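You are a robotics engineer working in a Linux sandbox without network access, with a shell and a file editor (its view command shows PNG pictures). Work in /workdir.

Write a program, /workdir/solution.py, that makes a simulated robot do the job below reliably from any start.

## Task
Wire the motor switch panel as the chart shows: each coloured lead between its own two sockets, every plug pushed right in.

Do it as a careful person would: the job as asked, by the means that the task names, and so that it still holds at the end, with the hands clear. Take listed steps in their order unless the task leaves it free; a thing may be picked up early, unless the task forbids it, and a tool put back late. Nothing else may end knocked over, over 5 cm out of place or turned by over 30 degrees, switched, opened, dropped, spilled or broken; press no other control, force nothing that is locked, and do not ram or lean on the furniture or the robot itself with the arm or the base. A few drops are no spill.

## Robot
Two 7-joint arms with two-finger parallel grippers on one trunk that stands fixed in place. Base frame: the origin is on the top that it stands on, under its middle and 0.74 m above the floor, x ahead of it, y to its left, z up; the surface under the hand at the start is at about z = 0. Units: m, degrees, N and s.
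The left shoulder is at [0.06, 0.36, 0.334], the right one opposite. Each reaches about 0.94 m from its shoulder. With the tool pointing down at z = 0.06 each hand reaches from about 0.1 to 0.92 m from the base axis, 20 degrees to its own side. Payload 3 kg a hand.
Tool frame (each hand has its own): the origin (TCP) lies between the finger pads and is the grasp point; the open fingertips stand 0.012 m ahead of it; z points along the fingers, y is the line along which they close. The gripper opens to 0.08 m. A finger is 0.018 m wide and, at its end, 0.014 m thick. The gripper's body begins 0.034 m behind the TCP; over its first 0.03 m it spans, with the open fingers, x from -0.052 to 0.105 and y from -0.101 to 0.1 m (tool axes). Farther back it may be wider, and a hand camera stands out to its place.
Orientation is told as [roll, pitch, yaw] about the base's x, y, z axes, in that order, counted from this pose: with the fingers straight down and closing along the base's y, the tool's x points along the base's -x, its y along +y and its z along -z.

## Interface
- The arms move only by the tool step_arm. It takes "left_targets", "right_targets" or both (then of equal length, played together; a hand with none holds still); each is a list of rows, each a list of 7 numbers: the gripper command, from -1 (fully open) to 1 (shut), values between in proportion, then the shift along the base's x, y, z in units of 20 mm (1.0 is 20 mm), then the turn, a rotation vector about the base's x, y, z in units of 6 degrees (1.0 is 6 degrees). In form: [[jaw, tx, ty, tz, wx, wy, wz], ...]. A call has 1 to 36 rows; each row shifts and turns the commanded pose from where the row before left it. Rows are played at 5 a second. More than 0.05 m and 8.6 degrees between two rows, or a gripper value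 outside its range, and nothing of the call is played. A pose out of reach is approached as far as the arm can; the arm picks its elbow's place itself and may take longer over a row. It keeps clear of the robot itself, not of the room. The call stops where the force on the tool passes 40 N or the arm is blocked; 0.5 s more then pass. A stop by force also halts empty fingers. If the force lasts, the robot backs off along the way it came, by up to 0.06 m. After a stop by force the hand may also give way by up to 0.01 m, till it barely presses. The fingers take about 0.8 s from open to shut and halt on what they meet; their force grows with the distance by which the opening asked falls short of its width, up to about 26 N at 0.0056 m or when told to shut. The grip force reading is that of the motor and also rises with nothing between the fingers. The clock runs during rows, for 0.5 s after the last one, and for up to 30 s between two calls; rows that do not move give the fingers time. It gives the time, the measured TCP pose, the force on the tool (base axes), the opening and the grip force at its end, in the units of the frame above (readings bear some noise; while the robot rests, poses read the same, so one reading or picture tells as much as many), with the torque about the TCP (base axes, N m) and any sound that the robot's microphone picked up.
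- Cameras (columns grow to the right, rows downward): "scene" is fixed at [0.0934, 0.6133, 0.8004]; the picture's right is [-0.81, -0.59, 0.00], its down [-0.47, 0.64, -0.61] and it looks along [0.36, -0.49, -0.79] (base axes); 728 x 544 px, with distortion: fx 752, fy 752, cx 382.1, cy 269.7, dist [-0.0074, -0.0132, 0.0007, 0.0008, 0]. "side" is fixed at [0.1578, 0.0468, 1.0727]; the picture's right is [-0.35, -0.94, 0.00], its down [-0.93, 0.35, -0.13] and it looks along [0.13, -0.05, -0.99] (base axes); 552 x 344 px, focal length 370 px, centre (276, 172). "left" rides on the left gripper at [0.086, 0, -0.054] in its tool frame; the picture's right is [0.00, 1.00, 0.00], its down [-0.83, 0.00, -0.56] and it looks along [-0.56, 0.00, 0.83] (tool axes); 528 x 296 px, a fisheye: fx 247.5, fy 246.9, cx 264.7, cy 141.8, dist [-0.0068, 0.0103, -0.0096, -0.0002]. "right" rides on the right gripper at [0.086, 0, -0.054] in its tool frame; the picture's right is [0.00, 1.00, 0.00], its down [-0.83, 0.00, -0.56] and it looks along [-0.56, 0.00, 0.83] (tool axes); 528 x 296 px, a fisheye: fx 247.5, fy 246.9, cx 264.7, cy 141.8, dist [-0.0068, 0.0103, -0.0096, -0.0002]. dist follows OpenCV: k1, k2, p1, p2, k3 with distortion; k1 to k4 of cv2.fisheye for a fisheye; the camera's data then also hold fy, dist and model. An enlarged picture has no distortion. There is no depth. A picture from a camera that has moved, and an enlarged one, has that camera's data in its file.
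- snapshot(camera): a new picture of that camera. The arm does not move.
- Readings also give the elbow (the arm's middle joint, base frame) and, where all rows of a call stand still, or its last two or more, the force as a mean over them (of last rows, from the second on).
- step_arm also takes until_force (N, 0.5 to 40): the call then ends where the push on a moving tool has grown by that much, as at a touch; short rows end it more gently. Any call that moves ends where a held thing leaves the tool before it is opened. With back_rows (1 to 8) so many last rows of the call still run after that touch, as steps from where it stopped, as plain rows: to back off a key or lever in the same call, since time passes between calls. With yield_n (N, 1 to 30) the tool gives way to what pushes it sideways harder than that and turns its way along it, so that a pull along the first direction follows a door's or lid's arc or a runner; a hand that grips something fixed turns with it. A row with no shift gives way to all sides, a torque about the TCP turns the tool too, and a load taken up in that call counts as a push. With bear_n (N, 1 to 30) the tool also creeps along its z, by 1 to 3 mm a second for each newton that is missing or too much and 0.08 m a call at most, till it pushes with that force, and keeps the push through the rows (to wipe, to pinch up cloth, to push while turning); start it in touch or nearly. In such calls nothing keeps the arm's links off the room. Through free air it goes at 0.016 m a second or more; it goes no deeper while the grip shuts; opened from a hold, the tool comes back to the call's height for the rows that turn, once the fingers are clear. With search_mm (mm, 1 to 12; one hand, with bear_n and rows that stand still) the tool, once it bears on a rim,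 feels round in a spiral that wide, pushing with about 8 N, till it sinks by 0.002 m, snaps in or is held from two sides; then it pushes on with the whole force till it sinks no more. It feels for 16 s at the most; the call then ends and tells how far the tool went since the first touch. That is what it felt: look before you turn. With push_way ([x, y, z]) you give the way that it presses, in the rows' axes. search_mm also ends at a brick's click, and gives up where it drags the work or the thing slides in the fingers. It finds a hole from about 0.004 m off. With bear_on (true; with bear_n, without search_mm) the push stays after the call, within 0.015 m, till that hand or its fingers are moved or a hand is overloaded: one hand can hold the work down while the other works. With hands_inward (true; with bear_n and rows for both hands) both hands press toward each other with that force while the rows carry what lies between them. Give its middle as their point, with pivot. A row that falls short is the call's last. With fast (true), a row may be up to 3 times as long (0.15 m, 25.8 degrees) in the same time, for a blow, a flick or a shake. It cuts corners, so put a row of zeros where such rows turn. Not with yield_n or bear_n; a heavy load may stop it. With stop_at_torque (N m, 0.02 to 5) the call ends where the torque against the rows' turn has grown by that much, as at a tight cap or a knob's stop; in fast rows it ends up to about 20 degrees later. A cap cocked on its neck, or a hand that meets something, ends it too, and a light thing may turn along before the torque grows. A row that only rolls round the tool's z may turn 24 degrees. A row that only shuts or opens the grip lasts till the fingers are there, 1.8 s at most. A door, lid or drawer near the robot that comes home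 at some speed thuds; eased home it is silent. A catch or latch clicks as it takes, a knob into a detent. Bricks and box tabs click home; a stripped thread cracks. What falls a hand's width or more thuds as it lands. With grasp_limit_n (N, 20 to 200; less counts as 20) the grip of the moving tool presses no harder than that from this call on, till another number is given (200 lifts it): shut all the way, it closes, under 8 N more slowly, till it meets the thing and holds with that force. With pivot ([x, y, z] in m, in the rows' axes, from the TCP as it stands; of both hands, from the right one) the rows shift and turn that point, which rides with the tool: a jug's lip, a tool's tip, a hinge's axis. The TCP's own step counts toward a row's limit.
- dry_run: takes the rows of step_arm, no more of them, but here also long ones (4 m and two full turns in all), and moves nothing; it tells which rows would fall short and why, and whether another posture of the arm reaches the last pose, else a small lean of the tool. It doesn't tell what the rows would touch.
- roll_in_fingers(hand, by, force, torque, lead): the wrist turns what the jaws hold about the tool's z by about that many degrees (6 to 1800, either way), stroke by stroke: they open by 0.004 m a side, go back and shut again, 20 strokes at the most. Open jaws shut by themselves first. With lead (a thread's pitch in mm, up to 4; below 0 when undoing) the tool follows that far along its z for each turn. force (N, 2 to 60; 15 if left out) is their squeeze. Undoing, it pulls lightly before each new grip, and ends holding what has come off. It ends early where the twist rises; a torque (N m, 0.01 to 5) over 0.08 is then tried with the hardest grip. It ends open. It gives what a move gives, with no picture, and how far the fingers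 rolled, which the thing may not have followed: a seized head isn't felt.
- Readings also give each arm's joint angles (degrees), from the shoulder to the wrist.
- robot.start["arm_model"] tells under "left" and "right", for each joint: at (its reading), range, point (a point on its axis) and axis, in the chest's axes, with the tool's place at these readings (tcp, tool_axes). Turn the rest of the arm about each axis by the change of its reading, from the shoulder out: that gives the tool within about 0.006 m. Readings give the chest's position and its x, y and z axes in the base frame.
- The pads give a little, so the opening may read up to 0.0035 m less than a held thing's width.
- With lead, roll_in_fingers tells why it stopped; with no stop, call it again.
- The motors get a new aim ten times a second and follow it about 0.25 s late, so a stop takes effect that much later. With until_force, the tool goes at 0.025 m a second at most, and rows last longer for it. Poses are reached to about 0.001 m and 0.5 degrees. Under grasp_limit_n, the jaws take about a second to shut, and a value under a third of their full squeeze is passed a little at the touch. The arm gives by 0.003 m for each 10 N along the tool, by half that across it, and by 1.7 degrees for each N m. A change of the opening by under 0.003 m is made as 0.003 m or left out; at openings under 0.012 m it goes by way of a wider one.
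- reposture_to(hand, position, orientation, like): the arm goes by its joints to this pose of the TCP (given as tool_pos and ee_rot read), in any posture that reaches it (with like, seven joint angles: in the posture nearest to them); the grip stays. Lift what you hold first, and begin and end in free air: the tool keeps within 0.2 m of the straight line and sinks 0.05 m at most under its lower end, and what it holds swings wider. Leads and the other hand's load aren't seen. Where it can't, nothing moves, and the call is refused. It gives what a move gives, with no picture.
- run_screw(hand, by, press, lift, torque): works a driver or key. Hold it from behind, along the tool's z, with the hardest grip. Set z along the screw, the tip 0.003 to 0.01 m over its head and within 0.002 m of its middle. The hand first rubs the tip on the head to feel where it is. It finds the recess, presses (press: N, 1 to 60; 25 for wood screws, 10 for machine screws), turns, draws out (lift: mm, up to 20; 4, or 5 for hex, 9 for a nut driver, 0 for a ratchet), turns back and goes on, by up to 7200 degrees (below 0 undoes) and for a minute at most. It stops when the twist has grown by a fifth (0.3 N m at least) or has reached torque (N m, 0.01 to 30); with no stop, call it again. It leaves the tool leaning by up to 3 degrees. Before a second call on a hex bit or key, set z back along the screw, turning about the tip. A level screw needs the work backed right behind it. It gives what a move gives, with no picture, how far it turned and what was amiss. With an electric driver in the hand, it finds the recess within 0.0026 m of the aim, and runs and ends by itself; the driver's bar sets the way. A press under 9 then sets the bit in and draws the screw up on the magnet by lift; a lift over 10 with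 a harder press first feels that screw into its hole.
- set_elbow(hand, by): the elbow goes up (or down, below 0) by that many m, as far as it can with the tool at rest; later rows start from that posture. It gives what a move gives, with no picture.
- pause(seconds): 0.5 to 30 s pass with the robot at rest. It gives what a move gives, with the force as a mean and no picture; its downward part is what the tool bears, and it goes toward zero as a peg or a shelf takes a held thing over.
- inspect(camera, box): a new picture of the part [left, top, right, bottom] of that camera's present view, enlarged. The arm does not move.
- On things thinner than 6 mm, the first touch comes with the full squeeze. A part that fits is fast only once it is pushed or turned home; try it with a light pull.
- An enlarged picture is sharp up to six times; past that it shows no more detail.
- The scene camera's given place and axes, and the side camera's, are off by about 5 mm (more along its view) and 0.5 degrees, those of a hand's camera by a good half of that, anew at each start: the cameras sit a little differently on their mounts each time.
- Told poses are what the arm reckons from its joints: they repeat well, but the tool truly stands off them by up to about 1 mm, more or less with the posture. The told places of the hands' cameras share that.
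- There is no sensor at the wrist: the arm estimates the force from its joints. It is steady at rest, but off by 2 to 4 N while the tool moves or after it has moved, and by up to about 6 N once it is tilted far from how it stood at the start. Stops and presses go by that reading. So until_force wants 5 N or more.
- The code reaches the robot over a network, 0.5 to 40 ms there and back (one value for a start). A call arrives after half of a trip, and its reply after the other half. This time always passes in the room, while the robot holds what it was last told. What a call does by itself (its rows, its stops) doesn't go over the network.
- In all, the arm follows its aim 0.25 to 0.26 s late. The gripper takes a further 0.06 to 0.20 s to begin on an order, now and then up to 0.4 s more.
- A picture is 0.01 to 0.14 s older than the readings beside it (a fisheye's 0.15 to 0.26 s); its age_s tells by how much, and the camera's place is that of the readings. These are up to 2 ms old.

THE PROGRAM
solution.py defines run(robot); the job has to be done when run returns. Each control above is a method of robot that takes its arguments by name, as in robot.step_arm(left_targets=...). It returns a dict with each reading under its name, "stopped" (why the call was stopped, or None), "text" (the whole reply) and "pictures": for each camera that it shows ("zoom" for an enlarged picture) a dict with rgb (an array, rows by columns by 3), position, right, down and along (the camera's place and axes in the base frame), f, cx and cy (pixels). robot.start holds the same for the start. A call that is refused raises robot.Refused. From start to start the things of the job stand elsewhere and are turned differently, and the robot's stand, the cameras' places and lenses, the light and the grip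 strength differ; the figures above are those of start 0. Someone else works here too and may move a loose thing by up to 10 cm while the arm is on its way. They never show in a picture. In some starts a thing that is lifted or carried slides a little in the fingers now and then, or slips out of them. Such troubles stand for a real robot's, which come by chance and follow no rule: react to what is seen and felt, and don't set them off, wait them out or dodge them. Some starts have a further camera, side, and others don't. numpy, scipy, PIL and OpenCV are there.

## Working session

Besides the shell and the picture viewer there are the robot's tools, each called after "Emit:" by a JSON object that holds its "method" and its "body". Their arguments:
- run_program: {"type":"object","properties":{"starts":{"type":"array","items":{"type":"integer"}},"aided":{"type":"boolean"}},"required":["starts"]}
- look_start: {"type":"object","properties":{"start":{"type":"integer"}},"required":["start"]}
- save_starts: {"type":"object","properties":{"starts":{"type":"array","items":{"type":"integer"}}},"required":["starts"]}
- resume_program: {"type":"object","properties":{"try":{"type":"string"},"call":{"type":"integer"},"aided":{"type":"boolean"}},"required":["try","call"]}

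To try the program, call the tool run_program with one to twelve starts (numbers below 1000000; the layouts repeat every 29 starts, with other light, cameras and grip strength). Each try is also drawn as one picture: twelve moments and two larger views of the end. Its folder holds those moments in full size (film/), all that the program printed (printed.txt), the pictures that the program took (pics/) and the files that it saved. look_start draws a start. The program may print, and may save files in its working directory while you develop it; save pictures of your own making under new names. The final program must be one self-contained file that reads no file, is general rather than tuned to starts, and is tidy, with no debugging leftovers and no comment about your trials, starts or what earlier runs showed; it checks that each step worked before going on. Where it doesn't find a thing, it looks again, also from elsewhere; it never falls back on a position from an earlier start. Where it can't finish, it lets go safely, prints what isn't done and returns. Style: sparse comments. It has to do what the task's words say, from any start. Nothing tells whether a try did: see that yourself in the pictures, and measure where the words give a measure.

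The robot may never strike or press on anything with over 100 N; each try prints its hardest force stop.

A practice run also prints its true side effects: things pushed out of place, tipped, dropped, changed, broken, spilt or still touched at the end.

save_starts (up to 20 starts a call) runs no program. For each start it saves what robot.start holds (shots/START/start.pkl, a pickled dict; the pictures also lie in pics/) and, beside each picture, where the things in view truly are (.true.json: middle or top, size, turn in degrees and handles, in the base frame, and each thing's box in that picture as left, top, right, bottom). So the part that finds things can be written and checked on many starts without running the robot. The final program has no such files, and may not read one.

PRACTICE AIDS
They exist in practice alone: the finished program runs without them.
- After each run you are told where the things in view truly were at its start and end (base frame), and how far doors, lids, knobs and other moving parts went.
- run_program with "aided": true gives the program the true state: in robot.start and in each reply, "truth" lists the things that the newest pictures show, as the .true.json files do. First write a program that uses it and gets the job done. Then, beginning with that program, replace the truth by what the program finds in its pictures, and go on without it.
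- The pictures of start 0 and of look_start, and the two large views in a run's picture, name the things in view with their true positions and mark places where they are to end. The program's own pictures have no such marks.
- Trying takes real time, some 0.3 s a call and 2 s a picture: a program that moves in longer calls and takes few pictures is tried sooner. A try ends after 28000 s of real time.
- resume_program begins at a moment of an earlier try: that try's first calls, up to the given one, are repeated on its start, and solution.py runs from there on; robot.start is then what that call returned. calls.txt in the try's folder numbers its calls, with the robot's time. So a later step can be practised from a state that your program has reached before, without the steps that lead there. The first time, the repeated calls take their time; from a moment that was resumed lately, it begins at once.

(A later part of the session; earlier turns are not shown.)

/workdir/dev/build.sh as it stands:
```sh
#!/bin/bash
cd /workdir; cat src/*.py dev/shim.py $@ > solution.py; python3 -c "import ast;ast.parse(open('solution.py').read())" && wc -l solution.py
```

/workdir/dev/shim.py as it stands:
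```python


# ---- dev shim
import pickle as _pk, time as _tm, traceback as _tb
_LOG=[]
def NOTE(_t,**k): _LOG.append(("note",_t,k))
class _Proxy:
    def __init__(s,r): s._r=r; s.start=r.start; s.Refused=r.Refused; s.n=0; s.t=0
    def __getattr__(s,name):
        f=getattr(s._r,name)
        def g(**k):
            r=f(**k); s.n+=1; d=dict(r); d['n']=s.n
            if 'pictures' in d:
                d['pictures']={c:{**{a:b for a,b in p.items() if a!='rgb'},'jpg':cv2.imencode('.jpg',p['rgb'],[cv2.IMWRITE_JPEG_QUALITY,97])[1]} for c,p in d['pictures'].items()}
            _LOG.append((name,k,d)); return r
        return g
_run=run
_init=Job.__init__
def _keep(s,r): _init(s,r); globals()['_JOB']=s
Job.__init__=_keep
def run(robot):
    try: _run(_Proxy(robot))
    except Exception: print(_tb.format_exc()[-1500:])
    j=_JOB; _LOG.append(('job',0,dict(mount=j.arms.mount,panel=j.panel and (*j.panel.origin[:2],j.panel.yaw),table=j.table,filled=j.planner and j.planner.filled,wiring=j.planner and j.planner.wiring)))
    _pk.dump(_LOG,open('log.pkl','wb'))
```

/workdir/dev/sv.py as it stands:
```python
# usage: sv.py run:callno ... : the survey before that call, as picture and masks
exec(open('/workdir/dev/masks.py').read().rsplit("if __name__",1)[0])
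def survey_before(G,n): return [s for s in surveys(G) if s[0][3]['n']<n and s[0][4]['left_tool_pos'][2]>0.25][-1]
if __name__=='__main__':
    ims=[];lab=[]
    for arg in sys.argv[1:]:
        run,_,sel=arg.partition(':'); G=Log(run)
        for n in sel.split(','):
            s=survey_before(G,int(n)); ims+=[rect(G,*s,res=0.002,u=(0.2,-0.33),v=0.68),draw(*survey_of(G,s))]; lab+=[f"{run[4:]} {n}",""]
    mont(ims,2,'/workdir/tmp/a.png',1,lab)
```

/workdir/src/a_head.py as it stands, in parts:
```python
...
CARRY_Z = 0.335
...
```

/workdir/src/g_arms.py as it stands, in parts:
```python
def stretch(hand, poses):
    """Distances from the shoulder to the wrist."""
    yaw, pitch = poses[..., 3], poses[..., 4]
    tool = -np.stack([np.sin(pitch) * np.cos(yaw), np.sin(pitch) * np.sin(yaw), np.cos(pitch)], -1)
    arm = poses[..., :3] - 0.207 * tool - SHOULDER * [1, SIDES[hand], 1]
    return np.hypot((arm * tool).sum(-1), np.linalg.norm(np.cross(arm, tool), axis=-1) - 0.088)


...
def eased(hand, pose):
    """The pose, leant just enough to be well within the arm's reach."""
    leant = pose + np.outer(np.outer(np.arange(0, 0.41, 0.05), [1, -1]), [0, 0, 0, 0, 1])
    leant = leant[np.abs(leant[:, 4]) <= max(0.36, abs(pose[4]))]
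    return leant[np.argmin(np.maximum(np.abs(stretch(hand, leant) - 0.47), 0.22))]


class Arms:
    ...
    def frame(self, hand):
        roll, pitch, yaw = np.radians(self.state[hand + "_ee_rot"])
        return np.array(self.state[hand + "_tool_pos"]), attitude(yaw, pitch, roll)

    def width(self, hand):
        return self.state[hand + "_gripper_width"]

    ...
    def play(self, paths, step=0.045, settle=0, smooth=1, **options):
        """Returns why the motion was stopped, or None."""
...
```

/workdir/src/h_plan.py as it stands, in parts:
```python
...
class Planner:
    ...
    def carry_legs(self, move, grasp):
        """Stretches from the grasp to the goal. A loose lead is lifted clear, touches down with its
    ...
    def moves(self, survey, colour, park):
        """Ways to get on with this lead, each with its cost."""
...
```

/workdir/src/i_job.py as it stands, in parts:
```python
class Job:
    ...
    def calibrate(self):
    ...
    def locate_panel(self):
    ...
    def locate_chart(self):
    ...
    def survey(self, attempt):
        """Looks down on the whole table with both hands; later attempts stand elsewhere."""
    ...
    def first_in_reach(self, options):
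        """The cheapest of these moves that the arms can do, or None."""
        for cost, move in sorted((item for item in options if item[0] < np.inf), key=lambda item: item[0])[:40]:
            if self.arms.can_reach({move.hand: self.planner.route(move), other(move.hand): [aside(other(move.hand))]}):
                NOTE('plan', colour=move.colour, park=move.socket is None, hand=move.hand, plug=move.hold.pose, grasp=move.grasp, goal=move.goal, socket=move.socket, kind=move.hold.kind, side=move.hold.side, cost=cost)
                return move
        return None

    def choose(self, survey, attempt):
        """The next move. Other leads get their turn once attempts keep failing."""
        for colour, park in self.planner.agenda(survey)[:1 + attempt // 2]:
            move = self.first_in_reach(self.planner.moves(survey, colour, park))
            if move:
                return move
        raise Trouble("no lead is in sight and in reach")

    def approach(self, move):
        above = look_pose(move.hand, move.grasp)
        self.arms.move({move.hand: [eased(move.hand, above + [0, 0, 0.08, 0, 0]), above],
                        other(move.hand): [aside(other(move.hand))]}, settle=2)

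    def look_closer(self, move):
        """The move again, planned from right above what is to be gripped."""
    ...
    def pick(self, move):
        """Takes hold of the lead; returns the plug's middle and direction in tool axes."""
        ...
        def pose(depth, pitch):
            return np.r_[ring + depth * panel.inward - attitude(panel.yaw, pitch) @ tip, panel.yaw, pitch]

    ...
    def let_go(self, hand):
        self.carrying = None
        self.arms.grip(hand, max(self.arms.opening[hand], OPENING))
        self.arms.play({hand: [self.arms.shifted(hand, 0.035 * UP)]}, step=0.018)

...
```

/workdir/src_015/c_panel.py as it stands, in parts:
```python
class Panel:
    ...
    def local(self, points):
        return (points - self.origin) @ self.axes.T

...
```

Emit:
{"method": "run_program", "body": {"starts": [0,4,8,27], "aided": true}}

```text
start 0: the program ran to its end; ended at 342 s after 230 calls; force stops 0; side effects: none; picture: runs/020_start0/film.png
truly, at the start (base frame, m): yellow link lead middle [0.267, 0.234, 0.003]; yellow plug middle [0.35, 0.254, 0.006], turned -92.0 degrees; yellow plug middle [0.348, 0.208, 0.006], turned -92.0 degrees; green link lead middle [0.247, 0.145, 0.003]; green plug middle [0.332, 0.151, 0.006], turned -102.0 degrees; green plug middle [0.323, 0.106, 0.006], turned -101.0 degrees; blue link lead middle [0.26, -0.023, 0.003]; blue plug middle [0.379, 0.068, 0.006], turned -99.0 degrees; blue plug middle [0.345, -0.145, 0.006], turned -99.0 degrees; red link lead middle [0.246, -0.251, 0.003]; red plug middle [0.32, -0.208, 0.006], turned -75.0 degrees; red plug middle [0.332, -0.252, 0.006], turned -75.0 degrees; black link lead middle [0.299, -0.327, 0.003]; black plug middle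 [0.385, -0.325, 0.006], turned -103.0 degrees; black plug middle [0.374, -0.369, 0.006], turned -103.0 degrees; white link lead middle [0.304, 0.38, 0.003]
truly, at the end (base frame, m): yellow link lead middle [0.417, 0.558, 0.005]; yellow plug middle [0.508, 0.579, 0.007], turned -95.0 degrees; yellow plug middle [0.482, 0.493, 0.006], turned -112.0 degrees; green link lead middle [0.247, 0.145, 0.003]; green plug middle [0.332, 0.151, 0.006], turned -102.0 degrees; green plug middle [0.323, 0.106, 0.006], turned -101.0 degrees; blue link lead middle [0.26, -0.023, 0.003]; blue plug middle [0.379, 0.068, 0.006], turned -99.0 degrees; blue plug middle [0.345, -0.145, 0.006], turned -99.0 degrees; red link lead middle [0.246, -0.251, 0.003]; red plug middle [0.32, -0.208, 0.006], turned -75.0 degrees; red plug middle [0.332, -0.252, 0.006], turned -75.0 degrees; black link lead middle [0.299, -0.327, 0.003]; black plug middle [0.385, -0.325, 0.006], turned -103.0 degrees; black plug middle [0.374, -0.369, 0.006], turned -103.0 degrees; white link lead middle [0.304, 0.38, 0.003]
yellow left -1 0.06993972035098399 0.6200000000000002

start 4: the program ran to its end; ended at 344 s after 231 calls; force stops 0; side effects: none; picture: runs/020_start4/film.png
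truly, at the start (base frame, m): yellow link lead middle [0.214, 0.219, 0.003]; yellow plug middle [0.299, 0.223, 0.006], turned -102.0 degrees; yellow plug middle [0.29, 0.178, 0.006], turned -102.0 degrees; green link lead middle [0.292, 0.142, 0.003]; green plug middle [0.368, 0.181, 0.006], turned -78.0 degrees; green plug middle [0.377, 0.136, 0.006], turned -78.0 degrees; blue link lead middle [0.255, -0.051, 0.003]; blue plug middle [0.344, 0.068, 0.006], turned -84.0 degrees; blue plug middle [0.369, -0.146, 0.006], turned -84.0 degrees; red link lead middle [0.198, -0.109, 0.004]; red plug middle [0.279, -0.08, 0.006], turned -86.0 degrees; red plug middle [0.281, -0.126, 0.006], turned -85.0 degrees; black link lead middle [0.282, -0.241, 0.003]; black plug middle [0.367, -0.236, 0.006], turned -102.0 degrees; black plug middle [0.358, -0.281, 0.006], turned -101.0 degrees; white link lead middle [0.249, 0.319, 0.003]
truly, at the end (base frame, m): yellow link lead middle [0.214, 0.219, 0.003]; yellow plug middle [0.299, 0.223, 0.006], turned -102.0 degrees; yellow plug middle [0.29, 0.178, 0.006], turned -102.0 degrees; green link lead middle [0.292, 0.142, 0.003]; green plug middle [0.368, 0.181, 0.006], turned -78.0 degrees; green plug middle [0.377, 0.136, 0.006], turned -78.0 degrees; blue link lead middle [0.254, -0.055, 0.003]; blue plug middle [0.344, 0.068, 0.006], turned -81.0 degrees; blue plug middle [0.368, -0.146, 0.006], turned -84.0 degrees; red link lead middle [0.425, -0.597, 0.005]; red plug middle [0.508, -0.603, 0.007], turned -111.0 degrees; red plug middle [0.498, -0.635, 0.007], turned -97.0 degrees; black link lead middle [0.282, -0.241, 0.003]; black plug middle [0.367, -0.236, 0.006], turned -102.0 degrees; black plug middle [0.358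, -0.281, 0.006], turned -101.0 degrees; white link lead middle [0.249, 0.319, 0.003]
red right -1 0.06993972035098381 -0.5600000000000002

start 8: the program ran to its end; ended at 342 s after 230 calls; force stops 0; side effects: none; picture: runs/020_start8/film.png
truly, at the start (base frame, m): yellow link lead middle [0.203, 0.155, 0.003]; yellow plug middle [0.284, 0.181, 0.006], turned -87.0 degrees; yellow plug middle [0.286, 0.138, 0.006], turned -85.0 degrees; green link lead middle [0.288, 0.104, 0.003]; green plug middle [0.365, 0.141, 0.006], turned -79.0 degrees; green plug middle [0.373, 0.096, 0.006], turned -80.0 degrees; blue link lead middle [0.227, -0.053, 0.003]; blue plug middle [0.303, 0.075, 0.006], turned -77.0 degrees; blue plug middle [0.351, -0.134, 0.006], turned -77.0 degrees; red link lead middle [0.284, -0.24, 0.005]; red plug middle [0.356, -0.191, 0.006], turned -68.0 degrees; red plug middle [0.366, -0.23, 0.006], turned -68.0 degrees; black link lead middle [0.29, -0.296, 0.004]; black plug middle [0.368, -0.329, 0.006], turned -125.0 degrees; black plug middle [0.348, -0.356, 0.006], turned -120.0 degrees; white link lead middle [0.347, 0.326, 0.003]
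truly, at the end (base frame, m): yellow link lead middle [0.415, 0.474, 0.005]; yellow plug middle [0.506, 0.486, 0.007], turned -102.0 degrees; yellow plug middle [0.477, 0.41, 0.006], turned -113.0 degrees; green link lead middle [0.287, 0.106, 0.003]; green plug middle [0.365, 0.141, 0.006], turned -81.0 degrees; green plug middle [0.373, 0.096, 0.006], turned -81.0 degrees; blue link lead middle [0.227, -0.053, 0.003]; blue plug middle [0.303, 0.075, 0.006], turned -77.0 degrees; blue plug middle [0.351, -0.134, 0.006], turned -77.0 degrees; red link lead middle [0.284, -0.24, 0.005]; red plug middle [0.356, -0.191, 0.006], turned -68.0 degrees; red plug middle [0.366, -0.23, 0.006], turned -68.0 degrees; black link lead middle [0.29, -0.296, 0.004]; black plug middle [0.368, -0.329, 0.006], turned -125.0 degrees; black plug middle [0.348, -0.356, 0.006], turned -120.0 degrees; white link lead middle [0.348, 0.324, 0.003]
yellow left -1 0.0699397203509839 0.5300000000000002

start 27: the program ran to its end; ended at 352 s after 231 calls; force stops 0; side effects: none; picture: runs/020_start27/film.png
truly, at the start (base frame, m): yellow link lead middle [0.221, 0.317, 0.003]; yellow plug middle [0.304, 0.337, 0.006], turned -92.0 degrees; yellow plug middle [0.303, 0.291, 0.006], turned -92.0 degrees; green link lead middle [0.225, 0.214, 0.003]; green plug middle [0.304, 0.249, 0.006], turned -78.0 degrees; green plug middle [0.305, 0.22, 0.006], turned -71.0 degrees; blue link lead middle [0.201, 0.055, 0.003]; blue plug middle [0.315, 0.142, 0.006], turned -101.0 degrees; blue plug middle [0.29, -0.06, 0.006], turned -96.0 degrees; red link lead middle [0.233, -0.155, 0.003]; red plug middle [0.302, -0.105, 0.006], turned -70.0 degrees; red plug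 middle [0.318, -0.148, 0.006], turned -70.0 degrees; black link lead middle [0.248, -0.233, 0.003]; black plug middle [0.331, -0.214, 0.006], turned -93.0 degrees; black plug middle [0.329, -0.26, 0.006], turned -93.0 degrees; white link lead middle [0.332, 0.486, 0.003]
truly, at the end (base frame, m): yellow link lead middle [0.374, -0.521, 0.005]; yellow plug middle [0.464, -0.502, 0.007], turned -98.0 degrees; yellow plug middle [0.438, -0.585, 0.007], turned -113.0 degrees; green link lead middle [0.225, 0.214, 0.003]; green plug middle [0.304, 0.249, 0.006], turned -78.0 degrees; green plug middle [0.305, 0.22, 0.006], turned -71.0 degrees; blue link lead middle [0.201, 0.055, 0.003]; blue plug middle [0.315, 0.142, 0.006], turned -101.0 degrees; blue plug middle [0.29, -0.06, 0.006], turned -96.0 degrees; red link lead middle [0.233, -0.155, 0.003]; red plug middle [0.302, -0.105, 0.006], turned -70.0 degrees; red plug middle [0.318, -0.148, 0.006], turned -70.0 degrees; black link lead middle [0.248, -0.233, 0.003]; black plug middle [0.331, -0.214, 0.006], turned -93.0 degrees; black plug middle [0.329, -0.26, 0.006], turned -93.0 degrees; white link lead middle [0.332, 0.486, 0.003]
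yellow right -1 0.06993972035098384 -0.5600000000000003
```

```bash
cd /workdir; for s in 0 4 8 27; do echo == $s; grep '^ ' runs/020_start$s/out.txt | head -$([ $s = 0 ] && echo 15 || echo 0); grep -v '^ ' runs/020_start$s/out.txt | sort -k2,2 -k1,1n; done
```

```text
== 0
    [  3. -20. 310.] ( -53,  38, 77 y 157 t19)
    [  3. -20. 285.] ( -57,  40, 53 y 155 t18)
    [  3. -20. 260.] ( -59,  40, 27 y 158 t17)
    [-15. -20. 237.] ( -66,  38, 22 y 158 t35)
    [-32. -20. 213.] ( -71,  40, 17 y 156 t51)
    [-50. -20. 190.] ( -70,  44, 16 y 121 t54)
    [-59. -17. 168.] ( -73,  46, 10 y 131 t70)
    [-67. -13. 147.] ( -74,  46,  8 y 126 t75)
    [-76. -10. 125.] ( -73,  46,  8 y  48 t75)
    [-85.  -7. 103.] ( -75,  46,  6 y -10 t90)
    [-93.  -3.  82.] ( -75,  45,  6 y  -8 t89)
    [-102.    0.   60.] ( -76,  42,  7 y  -7 t86)
    [-84.  -0.  56.] ( -76,  43,  7 y -11 t86)
    [-65.   0.  51.] ( -72,  46,  7 y -11 t86)
    [-47.   0.  47.] ( -62,  55,  7 y  -2 t85)
3 L1 hang ( -49,  45, 97 y 165 t20) laid ( -62,  59,  6 y  -0 t85) end ( -48,  73,  7 y  14 t86)
11 L1 hang ( -66,  48, 97 y 169 t17) laid ( -50,  36,  6 y -20 t85) end ( -28,  49,  7 y  -4 t83)
19 L1 hang ( -56,  62,100 y 168 t23) laid ( -45,  56,  7 y -14 t84) end ( -31,  67,  7 y   3 t84)
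4 L3 hang ( -60,  79, 98 y 165 t18) laid ( -75,  68,  6 y  12 t85) end ( -61,  86,  7 y  30 t82)
12 L3 hang ( -48,  52, 91 y 174 t18) laid ( -62,  62,  6 y  -0 t85) end ( -50,  76,  7 y  14 t85)
20 L3 hang ( -40,  83, 97 y 168 t24) laid ( -73,  70,  6 y   9 t85) end ( -60,  88,  7 y  26 t82)
2 S3 hang ( -64,  15, 91 y 175 t11) laid ( -55,  46,  6 y -10 t85) end ( -38,  61,  7 y   2 t86)
10 S3 hang ( -46,  66, 96 y 167 t21) laid ( -64,  66,  6 y   4 t85) end ( -51,  82,  7 y  21 t83)
18 S3 hang ( -45,  63, 95 y 170 t22) laid ( -58,  67,  7 y  -1 t84) end ( -48,  78,  7 y  13 t85)
0 V6 hang ( -47,  36, 98 y 161 t19) laid ( -62,  55,  7 y  -2 t85) end ( -49,  69,  6 y  11 t88)
1 V6 hang ( -86,  38,100 y 165 t 8) laid (-166, 128,  6 y  76 t85) end (-162, 130,  6 y  92 t85)
9 V6 hang ( -63,  71, 98 y 167 t18) laid ( -55,  44,  6 y -12 t85) end ( -37,  58,  7 y   2 t86)
17 V6 hang ( -64,  71, 98 y 169 t19) laid ( -57,  51,  6 y  -8 t85) end ( -41,  65,  7 y   6 t85)
6 Y+ hang ( -64,   9, 93 y-150 t11) laid (-251,  71,  6 y 121 t85) end (-244,  72,  6 y 135 t86)
14 Y+ hang ( -76,  43, 96 y-156 t18) laid ( -59,  38,  6 y -12 t85) end ( -39,  56,  7 y  -0 t85)
22 Y+ hang ( -60,  57, 95 y-156 t23) laid ( -62,  46,  6 y  -7 t85) end ( -43,  64,  7 y   8 t83)
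5 Y- hang ( -26,  70, 97 y 135 t18) laid ( -51,  54,  6 y -10 t85) end ( -34,  66,  7 y   8 t82)
13 Y- hang ( -23,  66, 95 y 138 t19) laid ( -64,  71,  6 y   5 t85) end ( -53,  85,  7 y  22 t84)
21 Y- hang ( -46,  34, 88 y 147 t13) laid ( -53,  67,  7 y  -3 t84) end ( -41,  79,  7 y  13 t85)
7 Yl hang ( -55,  21, 89 y 178 t14) laid ( -49,  53,  6 y -10 t85) end ( -34,  64,  7 y   7 t83)
15 Yl hang ( -43,  68, 97 y 168 t22) laid ( -51,  57,  6 y  -9 t85) end ( -36,  69,  7 y   8 t84)
23 Yl hang ( -44,  69, 95 y 171 t23) laid ( -47,  65,  7 y  -7 t84) end ( -37,  74,  7 y   8 t84)
8 Ym hang ( -42,  64, 96 y 167 t22) laid ( -73,  63,  6 y  10 t85) end ( -59,  82,  7 y  28 t83)
16 Ym hang ( -46,  67, 96 y 169 t22) laid ( -74,  62,  6 y   8 t85) end ( -59,  82,  7 y  25 t83)
24 Ym hang ( -46,  76, 97 y 169 t24) laid ( -77,  68,  6 y  12 t85) end ( -64,  85,  7 y  25 t84)
== 4
3 L1 hang ( -92,   3,103 y 162 t 4) laid (-264,  74,  6 y 134 t85) end (-243,  70,  6 y 141 t86)
11 L1 hang ( -87, -10,102 y 158 t 6) laid (-178, 126,  6 y  85 t85) end (-174, 124,  6 y 100 t86)
19 L1 hang ( -82,  -3, 94 y 156 t 5) laid (-142, 109,  7 y  62 t84) end (-139, 111,  6 y  77 t85)
4 L3 hang ( -53,  35,100 y 161 t16) laid ( -70,  53,  7 y   4 t85) end ( -57,  69,  6 y  17 t87)
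12 L3 hang ( -58,  28,100 y 153 t14) laid ( -72,  36,  6 y  -2 t88) end ( -56,  54,  6 y   9 t90)
20 L3 hang ( -55,  29, 93 y 153 t14) laid ( -70,  31,  6 y  10 t88) end ( -60,  49,  6 y  13 t90)
2 S3 hang ( -63,  27,101 y 157 t13) laid ( -56,  52,  7 y  -2 t84) end ( -43,  64,  6 y   5 t87)
10 S3 hang ( -60,  19, 99 y 155 t13) laid ( -60,  41,  7 y  -9 t87) end ( -46,  54,  6 y   3 t89)
18 S3 hang ( -55,  18, 93 y 154 t14) laid ( -58,  35,  7 y  -5 t84) end ( -41,  48,  6 y   1 t87)
0 V6 hang ( -48,  14,100 y 158 t18) laid (-122, 170,-16 y  83 t51) end (-127, 170,-17 y  99 t47)
1 V6 hang ( -79,  31,103 y 158 t 9) laid (-136, 130,  7 y  63 t84) end (-133, 131,  7 y  78 t83)
9 V6 hang ( -79,  66,109 y 151 t15) laid (-117, 116,  6 y  50 t85) end (-115, 118,  7 y  64 t85)
17 V6 hang ( -84,  21,100 y 155 t 5) laid (-136, 113,  6 y  61 t85) end (-134, 114,  7 y  75 t86)
6 Y+ hang ( -84, -19,107 y-159 t 2) laid (-233,  83,  6 y 113 t85) end (-227,  84,  6 y 128 t85)
14 Y+ hang ( -76,  -6, 98 y-171 t 4) laid (-173,  97,  7 y  80 t84) end (-170,  99,  6 y  94 t85)
22 Y+ hang ( -75,   4, 99 y-174 t 6) laid ( -71,  20,  6 y -14 t90) end ( -52,  39,  6 y   1 t90)
5 Y- hang ( -34,  54,103 y 125 t16) laid ( -65,  65,  6 y   9 t85) end ( -55,  75,  7 y  18 t87)
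13 Y- hang ( -49,  31,100 y 119 t14) laid ( -60,  54,  7 y   5 t82) end ( -50,  66,  6 y  11 t88)
21 Y- hang ( -45,  30, 93 y 117 t15) laid ( -54,  42,  7 y  -6 t83) end ( -41,  53,  6 y   1 t87)
7 Yl hang ( -64,  40,102 y 161 t14) laid ( -56,  54,  7 y  -2 t84) end ( -46,  65,  6 y  10 t87)
15 Yl hang ( -56,  22, 95 y 155 t14) laid ( -52,  36,  7 y -17 t85) end ( -38,  46,  6 y  -6 t88)
23 Yl hang ( -84,  22, 98 y 153 t 5) laid ( -56,  34,  7 y -16 t86) end ( -40,  47,  6 y  -5 t88)
8 Ym hang ( -90,   1,103 y 161 t 6) laid (-175,  80,  6 y  79 t85) end (-175,  88,  7 y  99 t82)
16 Ym hang ( -83,  24, 99 y 155 t 6) laid ( -71,  15,  6 y   2 t90) end ( -54,  36,  6 y   5 t90)
24 Ym hang ( -83,  26, 97 y 153 t 5) laid ( -68,  13,  6 y   1 t90) end ( -50,  33,  6 y   1 t90)
== 8
3 L1 hang ( -83,  25, 97 y 163 t 9) laid ( -78,  75,  7 y  14 t84) end ( -69,  87,  7 y  26 t86)
11 L1 hang ( -83,  12, 95 y 167 t 7) laid ( -57,  23,  7 y -26 t86) end ( -36,  39,  6 y -17 t88)
19 L1 hang ( -83,   7, 94 y 169 t 6) laid ( -59,   7,  7 y -40 t86) end ( -34,  21,  6 y -34 t90)
4 L3 hang ( -68,  62, 98 y 160 t14) laid ( -74,  56,  7 y   4 t85) end ( -61,  74,  7 y  17 t87)
12 L3 hang ( -70,  40, 95 y 167 t11) laid ( -59,  52,  7 y  -7 t84) end ( -46,  66,  7 y   4 t87)
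20 L3 hang ( -52,  46, 94 y 164 t16) laid ( -64,  60,  7 y  -1 t85) end ( -52,  74,  7 y  11 t86)
2 S3 hang ( -81,  34, 95 y 165 t 8) laid ( -65,  44,  7 y  -7 t86) end ( -50,  61,  6 y   5 t88)
10 S3 hang ( -71,  48, 95 y 163 t12) laid ( -65,  59,  7 y  -0 t84) end ( -54,  73,  7 y  12 t87)
18 S3 hang ( -69,  51, 96 y 162 t13) laid ( -67,  64,  6 y   2 t86) end ( -57,  78,  7 y  15 t86)
0 V6 hang ( -69,  41, 99 y 160 t14) laid (-174, 108,  6 y  73 t86) end (-169, 107,  7 y  87 t86)
1 V6 hang ( -50,   3, 94 y 166 t17) laid ( -76,  64,  7 y   8 t85) end ( -66,  79,  7 y  21 t87)
9 V6 hang ( -73,  41, 95 y 163 t10) laid ( -61,  32,  7 y -17 t86) end ( -42,  50,  6 y  -6 t88)
17 V6 hang ( -81,  37, 95 y 166 t 8) laid ( -63,  39,  7 y -13 t86) end ( -45,  58,  6 y  -0 t87)
6 Y+ hang ( -77,  -4, 98 y-159 t 6) laid (-186, 110,  6 y  81 t86) end (-179, 110,  6 y  94 t86)
14 Y+ hang ( -71,  11, 96 y-161 t10) laid ( -65,  40,  7 y -10 t86) end ( -48,  60,  6 y   3 t87)
22 Y+ hang ( -70,  -4, 96 y-157 t 6) laid ( -61,  28,  7 y -20 t86) end ( -40,  46,  6 y -11 t88)
5 Y- hang ( -20,  76,103 y 123 t20) laid (-174, 109,  6 y  74 t85) end (-169, 108,  7 y  87 t86)
13 Y- hang ( -47,  60, 95 y 129 t11) laid (-221, 115,  6 y 102 t85) end (-215, 114,  6 y 117 t86)
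21 Y- hang ( -47,  59, 94 y 130 t11) laid (-172, 112,  7 y  72 t84) end (-167, 110,  7 y  85 t86)
7 Yl hang ( -57,  48, 96 y 162 t16) laid ( -52,  51,  6 y -10 t85) end ( -40,  62,  7 y  -1 t87)
15 Yl hang ( -73,  50, 96 y 163 t12) laid ( -53,  44,  7 y -15 t85) end ( -39,  56,  7 y  -5 t87)
23 Yl hang ( -51,  40, 94 y 164 t17) laid ( -38,  49,  7 y -21 t84) end ( -30,  55,  7 y -11 t86)
8 Ym hang ( -73,  49, 97 y 162 t12) laid ( -78,  67,  7 y  12 t84) end ( -68,  83,  7 y  24 t86)
16 Ym hang ( -70,  50, 96 y 162 t13) laid ( -79,  52,  7 y   7 t85) end ( -66,  74,  7 y  20 t87)
24 Ym hang ( -68,  29, 94 y 167 t12) laid ( -82,  58,  7 y  10 t85) end ( -70,  80,  7 y  23 t87)
== 27
3 L1 hang ( -80,  20, 95 y 162 t 8) laid ( -55,  11,  6 y -32 t85) end ( -30,  26,  6 y -24 t88)
11 L1 hang ( -73,  31, 95 y 160 t11) laid (-119, 176,-33 y  81 t35) end (-126, 177,-34 y  99 t32)
19 L1 hang ( -66,  40, 96 y 157 t13) laid ( -52,  34,  6 y -17 t85) end ( -28,  48,  7 y   1 t82)
4 L3 hang ( -48,  45, 94 y 160 t17) laid ( -64,  54,  6 y  -0 t85) end ( -51,  70,  7 y  13 t86)
12 L3 hang ( -50,  50, 94 y 160 t16) laid ( -64,  57,  6 y  -1 t85) end ( -52,  73,  7 y  13 t86)
20 L3 hang ( -63,  38, 93 y 164 t11) laid ( -58,  56,  7 y  -3 t85) end ( -42,  72,  7 y  17 t81)
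2 S3 hang ( -77,  50, 97 y 159 t11) laid ( -67,  55,  6 y   2 t85) end ( -54,  71,  7 y  15 t87)
10 S3 hang ( -58,  37, 93 y 162 t14) laid ( -59,  51,  6 y  -6 t85) end ( -45,  66,  7 y   7 t86)
18 S3 hang ( -59,  59, 96 y 157 t15) laid ( -59,  63,  7 y   1 t84) end ( -45,  77,  7 y  18 t84)
0 V6 hang ( -84,  -2, 97 y 169 t 8) laid (-155, 107,  7 y  65 t84) end (-153, 110,  7 y  80 t84)
1 V6 hang ( -53,   5, 93 y 164 t16) laid ( -61,  52,  6 y  -3 t85) end ( -48,  67,  7 y   9 t87)
9 V6 hang ( -75,  24, 92 y 166 t 7) laid (-157, 133,  6 y  72 t85) end (-154, 133,  6 y  86 t85)
17 V6 hang ( -68,  42, 93 y 161 t10) laid ( -59,  42,  6 y -11 t86) end ( -40,  59,  7 y   5 t86)
6 Y+ hang ( -74,  28, 96 y-167 t13) laid ( -60,  33,  6 y -13 t85) end ( -40,  53,  7 y  -0 t87)
14 Y+ hang ( -59,  38, 94 y-168 t17) laid ( -61,  41,  6 y  -8 t85) end ( -43,  60,  7 y   4 t87)
22 Y+ hang ( -59,  40, 94 y-169 t17) laid ( -62,  42,  6 y  -8 t86) end ( -39,  62,  7 y  12 t83)
5 Y- hang ( -54,  27, 92 y 130 t13) laid ( -52,  56,  7 y  -7 t84) end ( -41,  66,  7 y   5 t86)
13 Y- hang ( -54,  25, 91 y 131 t13) laid ( -49,  55,  6 y -10 t85) end ( -36,  65,  7 y   6 t86)
21 Y- hang ( -45,  34, 91 y 130 t13) laid ( -50,  58,  6 y  -7 t85) end ( -35,  70,  7 y  10 t85)
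7 Yl hang ( -61,  54, 96 y 158 t14) laid ( -52,  48,  7 y -11 t85) end ( -38,  60,  7 y   1 t86)
15 Yl hang ( -76,  45, 94 y 162 t 9) laid ( -48,  30,  6 y -24 t85) end ( -29,  42,  7 y -14 t87)
23 Yl hang ( -60,  62, 96 y 157 t15) laid ( -48,  43,  6 y -16 t85) end ( -28,  56,  7 y   3 t82)
8 Ym hang ( -75,  45, 95 y 162 t10) laid ( -82,  57,  6 y  15 t85) end ( -72,  78,  7 y  28 t86)
16 Ym hang ( -47,  37, 92 y 160 t17) laid ( -73,  56,  6 y   8 t85) end ( -62,  75,  7 y  21 t86)
24 Ym hang ( -48,  61, 96 y 156 t18) laid ( -76,  60,  6 y   9 t86) end ( -62,  81,  7 y  31 t83)
```

```bash
cd /workdir
cat > dev/x7.py <<'E'
VARIANTS={'S3':[(0,.02,.225,0),(-.05,.02,.165,0),(-.085,.01,.11,0),(-.11,0,.06,0)],
 'Yl':[(0,.02,.26,0),(-.053,.02,.19,-.3),(-.079,.01,.125,-.5),(-.105,0,.06,-.4)],
 'SY':[(0,.02,.23,0),(-.05,.02,.17,-.25),(-.083,.01,.115,-.35),(-.108,0,.06,-.25)],
 'SL':[(0,.025,.23,0),(-.05,0,.17,0),(-.083,-.007,.115,0),(-.108,0,.06,0)],
 'SYL':[(0,.025,.235,0),(-.05,.005,.175,-.2),(-.083,-.003,.115,-.3),(-.108,0,.06,-.2)],
 'YL':[(0,.025,.255,0),(-.053,0,.19,-.25),(-.079,-.007,.125,-.4),(-.105,0,.06,-.3)]}
def _run(robot):
    F=open('out.txt','w'); rng=np.random.default_rng(int(abs(robot.start['left_tool_pos'][0])*1e4))
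    j=Job(robot); a=j.arms; j.calibrate(); j.locate_panel(); j.locate_chart(); P=j.panel
    globals()['STANCES']=((-0.13,0,0),); globals()['strain']=lambda hand,path,f=strain: f(hand,path)+30*max(0,np.max(stretch(hand,np.array(path)))-0.6)+30*max(0,0.45-stretch(hand,np.array(path[-1])))
    move=j.choose(j.survey(0),0); col=move.colour; s0=move.hold.side
    def again(s): return j.first_in_reach(o for o in j.planner.moves(j.survey(0),col,True) if o[1].hold.side==s and o[1].hold.kind=='plug')
    for phase,count in (('new',18),('kink',24)):
        if phase=='kink': move=again(-s0)
        hand=move.hand; j.approach(move); move=j.look_closer(move); j.pick(move); s=move.hold.side
        u1,v1,_=P.local(move.goal[:3]); land=u1+0.05; print(move.colour,hand,s,round(u1,3),round(v1,3))
        def at(u,v,z,yaw=0): return eased(hand,P.pose(u,v,z,-0.13)+[0,0,0,yaw*s,0])
        def B():
            r=robot.dry_run(**{hand+'_targets':[[1,0,0,0,0,0,0]]}); T=[t for t in r.get('truth',[]) if t['name']==move.colour+' plug']
            if len(T)<2: return '?'
            t=max(T,key=lambda t:np.linalg.norm(np.array(t['centre'])-a.frame(hand)[0])); p=P.local(np.array(t['centre']))*1000
            return f"({p[0]-u1*1000-47:4.0f},{(p[1]-v1*1000)*s:4.0f},{p[2]:3.0f} y{((t['yaw']+90+180)%360-180)*s:4.0f} t{t['tilt']:2})"
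        a.move({hand:j.planner.carry_legs(move,a.aim[hand])[0]},step=0.04,smooth=5,settle=7)
        for k,name in enumerate(rng.permutation(list(VARIANTS)*(count//6))):
            V=VARIANTS[name]; lane=v1+s*V[0][1]
            if k: a.play({hand:[at(u1,v1,.13),at(u1,v1-np.sign(v1)*rng.uniform(0,.2),CARRY_Z),at(land-.02,lane,CARRY_Z),at(land,lane,CARRY_Z)]},step=0.04,settle=7,smooth=5)
            if a.width(hand)<0.005: print('lost',file=F); break
            h=B()
            a.play({hand:[at(land+du,v1+s*dv,z,yaw) for du,dv,z,yaw in V]+[P.pose(u1,v1,.047,-.13)]},step=0.025,settle=1)
            laid=B()
            a.play({hand:[P.pose(u1+.026,v1,.06,-.13)]},step=0.012); print(phase,name,k,'hang',h,'laid',laid,'end',B(),file=F,flush=True)
        a.play({hand:[P.pose(u1,v1,.02,-.13)]},step=0.01); j.let_go(hand)
E
bash dev/build.sh dev/x7.py
```

```text
1329 solution.py
```

Emit:
{"method": "run_program", "body": {"starts": [1,4,8,19,27], "aided": true}}

```text
start 1: the program ran to its end; ended at 499 s after 287 calls; force stops 0; side effects: none; picture: runs/021_start1/film.png
truly, at the start (base frame, m): yellow link lead middle [0.217, 0.243, 0.003]; yellow plug middle [0.302, 0.249, 0.006], turned -101.0 degrees; yellow plug middle [0.293, 0.204, 0.006], turned -101.0 degrees; green link lead middle [0.161, 0.089, 0.003]; green plug middle [0.229, 0.141, 0.006], turned -68.0 degrees; green plug middle [0.247, 0.099, 0.006], turned -68.0 degrees; blue link lead middle [0.181, -0.048, 0.003]; blue plug middle [0.295, 0.047, 0.006], turned -96.0 degrees; blue plug middle [0.271, -0.166, 0.006], turned -96.0 degrees; red link lead middle [0.223, -0.245, 0.003]; red plug middle [0.303, -0.213, 0.006], turned -84.0 degrees; red plug middle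 [0.308, -0.258, 0.006], turned -83.0 degrees; black link lead middle [0.225, -0.326, 0.003]; black plug middle [0.31, -0.314, 0.006], turned -98.0 degrees; black plug middle [0.304, -0.36, 0.006], turned -98.0 degrees; white link lead middle [0.245, 0.338, 0.003]
truly, at the end (base frame, m): yellow link lead middle [0.369, -0.624, 0.005]; yellow plug middle [0.462, -0.607, 0.007], turned -100.0 degrees; yellow plug middle [0.43, -0.692, 0.007], turned -114.0 degrees; green link lead middle [0.161, 0.089, 0.003]; green plug middle [0.229, 0.141, 0.006], turned -68.0 degrees; green plug middle [0.247, 0.099, 0.006], turned -68.0 degrees; blue link lead middle [0.181, -0.048, 0.003]; blue plug middle [0.295, 0.047, 0.006], turned -96.0 degrees; blue plug middle [0.271, -0.166, 0.006], turned -96.0 degrees; red link lead middle [0.223, -0.245, 0.003]; red plug middle [0.303, -0.213, 0.006], turned -84.0 degrees; red plug middle [0.308, -0.258, 0.006], turned -83.0 degrees; black link lead middle [0.225, -0.326, 0.003]; black plug middle [0.31, -0.314, 0.006], turned -98.0 degrees; black plug middle [0.304, -0.36, 0.006], turned -98.0 degrees; white link lead middle [0.245, 0.338, 0.003]
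yellow right 1 0.07 -0.62
yellow right -1 0.07 -0.56

start 4: the program ran to its end; ended at 499 s after 288 calls; force stops 0; side effects: none; picture: runs/021_start4/film.png
truly, at the start (base frame, m): yellow link lead middle [0.214, 0.219, 0.003]; yellow plug middle [0.299, 0.223, 0.006], turned -102.0 degrees; yellow plug middle [0.29, 0.178, 0.006], turned -102.0 degrees; green link lead middle [0.292, 0.142, 0.003]; green plug middle [0.368, 0.181, 0.006], turned -78.0 degrees; green plug middle [0.377, 0.136, 0.006], turned -78.0 degrees; blue link lead middle [0.255, -0.051, 0.003]; blue plug middle [0.344, 0.068, 0.006], turned -84.0 degrees; blue plug middle [0.369, -0.146, 0.006], turned -84.0 degrees; red link lead middle [0.198, -0.109, 0.004]; red plug middle [0.279, -0.08, 0.006], turned -86.0 degrees; red plug middle [0.281, -0.126, 0.006], turned -85.0 degrees; black link lead middle [0.282, -0.241, 0.003]; black plug middle [0.367, -0.236, 0.006], turned -102.0 degrees; black plug middle [0.358, -0.281, 0.006], turned -101.0 degrees; white link lead middle [0.249, 0.319, 0.003]
truly, at the end (base frame, m): yellow link lead middle [0.214, 0.219, 0.003]; yellow plug middle [0.299, 0.223, 0.006], turned -102.0 degrees; yellow plug middle [0.29, 0.178, 0.006], turned -102.0 degrees; green link lead middle [0.292, 0.142, 0.003]; green plug middle [0.368, 0.181, 0.006], turned -78.0 degrees; green plug middle [0.377, 0.136, 0.006], turned -78.0 degrees; blue link lead middle [0.254, -0.054, 0.003]; blue plug middle [0.344, 0.068, 0.006], turned -82.0 degrees; blue plug middle [0.369, -0.146, 0.006], turned -84.0 degrees; red link lead middle [0.436, -0.604, 0.005]; red plug middle [0.511, -0.574, 0.006], turned -94.0 degrees; red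 plug middle [0.523, -0.642, 0.007], turned -94.0 degrees; black link lead middle [0.282, -0.241, 0.003]; black plug middle [0.367, -0.236, 0.006], turned -102.0 degrees; black plug middle [0.358, -0.281, 0.006], turned -101.0 degrees; white link lead middle [0.249, 0.319, 0.003]
red right 1 0.07 -0.62
red right -1 0.07 -0.53

start 8: the program ran to its end; ended at 496 s after 288 calls; force stops 0; side effects: none; picture: runs/021_start8/film.png
truly, at the start (base frame, m): yellow link lead middle [0.203, 0.155, 0.003]; yellow plug middle [0.284, 0.181, 0.006], turned -87.0 degrees; yellow plug middle [0.286, 0.138, 0.006], turned -85.0 degrees; green link lead middle [0.288, 0.104, 0.003]; green plug middle [0.365, 0.141, 0.006], turned -79.0 degrees; green plug middle [0.373, 0.096, 0.006], turned -80.0 degrees; blue link lead middle [0.227, -0.053, 0.003]; blue plug middle [0.303, 0.075, 0.006], turned -77.0 degrees; blue plug middle [0.351, -0.134, 0.006], turned -77.0 degrees; red link lead middle [0.284, -0.24, 0.005]; red plug middle [0.356, -0.191, 0.006], turned -68.0 degrees; red plug middle [0.366, -0.23, 0.006], turned -68.0 degrees; black link lead middle [0.29, -0.296, 0.004]; black plug middle [0.368, -0.329, 0.006], turned -125.0 degrees; black plug middle [0.348, -0.356, 0.006], turned -120.0 degrees; white link lead middle [0.347, 0.326, 0.003]
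truly, at the end (base frame, m): yellow link lead middle [0.422, 0.461, 0.005]; yellow plug middle [0.505, 0.485, 0.007], turned -98.0 degrees; yellow plug middle [0.499, 0.417, 0.007], turned -95.0 degrees; green link lead middle [0.287, 0.107, 0.003]; green plug middle [0.365, 0.141, 0.006], turned -81.0 degrees; green plug middle [0.373, 0.096, 0.006], turned -82.0 degrees; blue link lead middle [0.227, -0.053, 0.003]; blue plug middle [0.303, 0.075, 0.006], turned -77.0 degrees; blue plug middle [0.351, -0.134, 0.006], turned -77.0 degrees; red link lead middle [0.284, -0.24, 0.005]; red plug middle [0.356, -0.191, 0.006], turned -68.0 degrees; red plug middle [0.366, -0.23, 0.006], turned -68.0 degrees; black link lead middle [0.29, -0.296, 0.004]; black plug middle [0.368, -0.329, 0.006], turned -125.0 degrees; black plug middle [0.348, -0.356, 0.006], turned -120.0 degrees; white link lead middle [0.353, 0.311, 0.003]
yellow left 1 0.07 0.56
yellow left -1 0.07 0.53

start 19: the program ran to its end; ended at 498 s after 288 calls; force stops 0; side effects: none; picture: runs/021_start19/film.png
truly, at the start (base frame, m): yellow link lead middle [0.242, 0.23, 0.003]; yellow plug middle [0.327, 0.243, 0.006], turned -97.0 degrees; yellow plug middle [0.321, 0.198, 0.006], turned -97.0 degrees; green link lead middle [0.23, 0.105, 0.003]; green plug middle [0.304, 0.149, 0.006], turned -74.0 degrees; green plug middle [0.316, 0.105, 0.006], turned -74.0 degrees; blue link lead middle [0.234, -0.009, 0.003]; blue plug middle [0.376, 0.035, 0.006], turned -119.0 degrees; blue plug middle [0.271, -0.152, 0.006], turned -119.0 degrees; red link lead middle [0.308, -0.166, 0.003]; red plug middle [0.38, -0.115, 0.006], turned -85.0 degrees; red plug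 middle [0.384, -0.161, 0.006], turned -85.0 degrees; black link lead middle [0.269, -0.367, 0.003]; black plug middle [0.343, -0.323, 0.006], turned -75.0 degrees; black plug middle [0.355, -0.367, 0.006], turned -75.0 degrees; white link lead middle [0.387, 0.422, 0.003]
truly, at the end (base frame, m): yellow link lead middle [0.242, 0.23, 0.003]; yellow plug middle [0.327, 0.243, 0.006], turned -97.0 degrees; yellow plug middle [0.321, 0.198, 0.006], turned -97.0 degrees; green link lead middle [0.23, 0.105, 0.003]; green plug middle [0.304, 0.149, 0.006], turned -74.0 degrees; green plug middle [0.316, 0.105, 0.006], turned -74.0 degrees; blue link lead middle [0.231, -0.008, 0.003]; blue plug middle [0.376, 0.035, 0.006], turned -119.0 degrees; blue plug middle [0.26, -0.156, 0.006], turned -123.0 degrees; red link lead middle [0.435, -0.662, 0.004]; red plug middle [0.508, -0.615, 0.006], turned -93.0 degrees; red plug middle [0.512, -0.659, 0.006], turned -81.0 degrees; black link lead middle [0.269, -0.367, 0.003]; black plug middle [0.343, -0.323, 0.006], turned -75.0 degrees; black plug middle [0.355, -0.367, 0.006], turned -75.0 degrees; white link lead middle [0.387, 0.422, 0.003]
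red right -1 0.07 -0.56
red right 1 0.07 -0.62

start 27: the program ran to its end; ended at 501 s after 287 calls; force stops 0; side effects: none; picture: runs/021_start27/film.png
truly, at the start (base frame, m): yellow link lead middle [0.221, 0.317, 0.003]; yellow plug middle [0.304, 0.337, 0.006], turned -92.0 degrees; yellow plug middle [0.303, 0.291, 0.006], turned -92.0 degrees; green link lead middle [0.225, 0.214, 0.003]; green plug middle [0.304, 0.249, 0.006], turned -78.0 degrees; green plug middle [0.305, 0.22, 0.006], turned -71.0 degrees; blue link lead middle [0.201, 0.055, 0.003]; blue plug middle [0.315, 0.142, 0.006], turned -101.0 degrees; blue plug middle [0.29, -0.06, 0.006], turned -96.0 degrees; red link lead middle [0.233, -0.155, 0.003]; red plug middle [0.302, -0.105, 0.006], turned -70.0 degrees; red plug middle [0.318, -0.148, 0.006], turned -70.0 degrees; black link lead middle [0.248, -0.233, 0.003]; black plug middle [0.331, -0.214, 0.006], turned -93.0 degrees; black plug middle [0.329, -0.26, 0.006], turned -93.0 degrees; white link lead middle [0.332, 0.486, 0.003]
truly, at the end (base frame, m): yellow link lead middle [0.377, -0.507, 0.007]; yellow plug middle [0.463, -0.504, 0.008], turned -96.0 degrees; yellow plug middle [0.442, -0.564, 0.007], turned -110.0 degrees; green link lead middle [0.225, 0.214, 0.003]; green plug middle [0.304, 0.249, 0.006], turned -78.0 degrees; green plug middle [0.305, 0.22, 0.006], turned -71.0 degrees; blue link lead middle [0.201, 0.055, 0.003]; blue plug middle [0.315, 0.142, 0.006], turned -101.0 degrees; blue plug middle [0.29, -0.06, 0.006], turned -96.0 degrees; red link lead middle [0.233, -0.155, 0.003]; red plug middle [0.302, -0.105, 0.006], turned -70.0 degrees; red plug middle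 [0.318, -0.148, 0.006], turned -70.0 degrees; black link lead middle [0.248, -0.233, 0.003]; black plug middle [0.331, -0.214, 0.006], turned -93.0 degrees; black plug middle [0.329, -0.26, 0.006], turned -93.0 degrees; white link lead middle [0.332, 0.486, 0.003]
yellow right 1 0.07 -0.62
yellow right -1 0.07 -0.56
```

```bash
cd /workdir; python3 - <<'E'
import re,glob,collections,numpy as np
R=collections.defaultdict(list)
for f in sorted(glob.glob('runs/021_*/out.txt')):
    for l in open(f):
        m=re.match(r'(\w+) (\w+) (\d+) hang \((.*?)\) laid \((.*?)\) end \((.*?)\)',l)
        if not m: print(f,l); continue
        n=lambda s:[float(x) for x in re.findall(r'-?\d+',s)]
        R[m[1],m[2]].append(n(m[5])+n(m[6]))
for k in sorted(R):
    a=np.array(R[k]); print(k,len(a),'laid u',np.percentile(a[:,0],[0,50,100]),'lat',np.percentile(a[:,1],[0,15,50,85,100]).round(),'yaw',np.percentile(a[:,3],[0,50,100]),'| end u',np.percentile(a[:,5],[0,50,100]),'lat',np.percentile(a[:,6],[0,50,100]),'swept',(a[:,0]<-100).sum())
E
```

```text
('kink', 'S3') 20 laid u [-122.   -62.5  -37. ] lat [ 28.  34.  58.  87. 113.] yaw [-29.  -4.  46.] | end u [-120.  -49.  -30.] lat [ 47.  72. 114.] swept 2
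('kink', 'SL') 20 laid u [-93. -62. -53.] lat [ 30.  34.  60.  71. 121.] yaw [-25.  -5.  43.] | end u [-91. -51. -38.] lat [ 47.   71.5 122. ] swept 0
('kink', 'SY') 20 laid u [-62.  -53.5 -14. ] lat [ 18.  32.  54.  62. 104.] yaw [-40. -12.   6.] | end u [-49.  -41.5 -14. ] lat [ 37.  64. 104.] swept 0
('kink', 'SYL') 20 laid u [-209.  -59.  -41.] lat [ 32.  48.  62.  94. 134.] yaw [-31.  -4. 100.] | end u [-199.   -49.5  -27. ] lat [ 49.   73.5 129. ] swept 2
('kink', 'YL') 20 laid u [-227.   -55.5  -38. ] lat [ 33.  34.  49.  69. 137.] yaw [-32.  -9. 113.] | end u [-225.  -44.  -24.] lat [ 47.  62. 136.] swept 3
('kink', 'Yl') 20 laid u [-200.   -54.5  -23. ] lat [ 15.  45.  63. 144. 179.] yaw [-43.  -7.  88.] | end u [-197.   -42.5  -23. ] lat [ 33.   73.5 178. ] swept 5
('new', 'S3') 15 laid u [-136.  -50.  -41.] lat [ 37.  44.  53.  68. 142.] yaw [-13.   0.  66.] | end u [-136.  -38.  -19.] lat [ 53.  68. 145.] swept 1
('new', 'SL') 15 laid u [-69. -52. -46.] lat [30. 50. 59. 66. 79.] yaw [-12.   2.  15.] | end u [-62. -37. -31.] lat [47. 72. 93.] swept 0
('new', 'SY') 15 laid u [-53. -46. -16.] lat [ 41.  47.  54.  70. 104.] yaw [-15.  -2.  26.] | end u [-42. -34. -11.] lat [ 52.  69. 105.] swept 0
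('new', 'SYL') 15 laid u [-70. -47. -30.] lat [36. 46. 59. 74. 80.] yaw [-18.   0.  18.] | end u [-63. -34. -21.] lat [47. 73. 92.] swept 0
('new', 'YL') 15 laid u [-61. -47.  -7.] lat [20. 47. 55. 77. 88.] yaw [-24.  -3.  16.] | end u [-54. -33.  -5.] lat [35. 69. 93.] swept 0
('new', 'Yl') 15 laid u [-145.  -42.  -10.] lat [ 23.  53.  58.  81. 167.] yaw [-24.  -4.  62.] | end u [-144.  -32.   -9.] lat [ 36.  69. 167.] swept 1
```

```bash
cd /workdir
cat dev/masks.py dev/maps.py | head -60; python3 dev/sv.py 017_start27:486 017_start8:98
```

```text
# usage: masks.py run:idx ... lead masks + plugs
exec(open('/workdir/dev/maps.py').read().split("if __name__")[0])
src=open('/workdir/dev/t_plan.py').read(); exec(src[src.index('def state'):src.rindex("if __name__")])
COL=dict(red=(0,0,255),blue=(255,80,0),white=(255,255,255),yellow=(0,220,255),black=(0,0,0),green=(0,170,0))
def draw(sv,pl):
    im=np.full(sv.bare.shape+(3,),90,np.uint8); im[sv.on_table]=140
    for c in COLOURS: im[sv.lead(c)]=COL[c]
    im=np.ascontiguousarray(im)
    for c in COLOURS:
        for p in sv.plugs(c,len(pl.free_sockets(c))):
            a,b=[tuple(((sv.panel.local(q)[:2]-[sv.US[0],sv.VS[0]])/sv.STEP)[::-1].round().astype(int)) for q in (p[:3],p[:3]+0.035*plug_axis(p))]
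            cv2.line(im,a,b,(255,0,255),1)
    return np.ascontiguousarray(im[::-1,::-1])
if __name__=='__main__':
    ims=[];lab=[]
    for arg in sys.argv[1:]:
        run,_,sel=arg.partition(':'); G=Log(run); S=surveys(G)
        for i in sel.split(','): ims.append(draw(*survey_of(G,S[int(i)]))); lab.append(f"{run[4:]} {i}")
    mont(ims,2,'/workdir/tmp/a.png',1,lab)
# usage: maps.py run [first last]: rectified surveys
exec(open('/workdir/dev/ld.py').read())
def surveys(G):
    out=[]
    for a,b in zip(G.pics,G.pics[1:]):
        if a[1]==b[1]=='snapshot' and a[2]=='left' and b[2]=='right' and b[0]==a[0]+1 and abs(a[4]['left_ee_rot'][1]-24)<2: out.append((a,b))
    return out
def rect(G,a,b,res=0.0015,u=(0.12,-0.3),v=0.6):
    g=G.panel.place(lattice(np.arange(u[0],u[1],-res),np.arange(v,-v,-res),[0.006])[:,:,0]); A,B=G.view(a),G.view(b)
    return bgr(1.25*np.where((G.panel.local(g)[...,1]>0.09)[...,None],A.sample(A.rgb,g),B.sample(B.rgb,g)))
if __name__=='__main__':
    ims=[];lab=[]
    for arg in sys.argv[1:]:
        run,_,sel=arg.partition(':'); G=Log(run); S=surveys(G); idx=eval(f'list(range(len(S)))[{sel or ":"}]'); idx=idx if isinstance(idx,list) else [idx]
        for i in idx: ims.append(rect(G,*S[i])); lab.append(f"{run[4:]} {i} #{S[i][0][3]['n']}")
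    mont(ims,2,'/workdir/tmp/a.png',1,lab)
```

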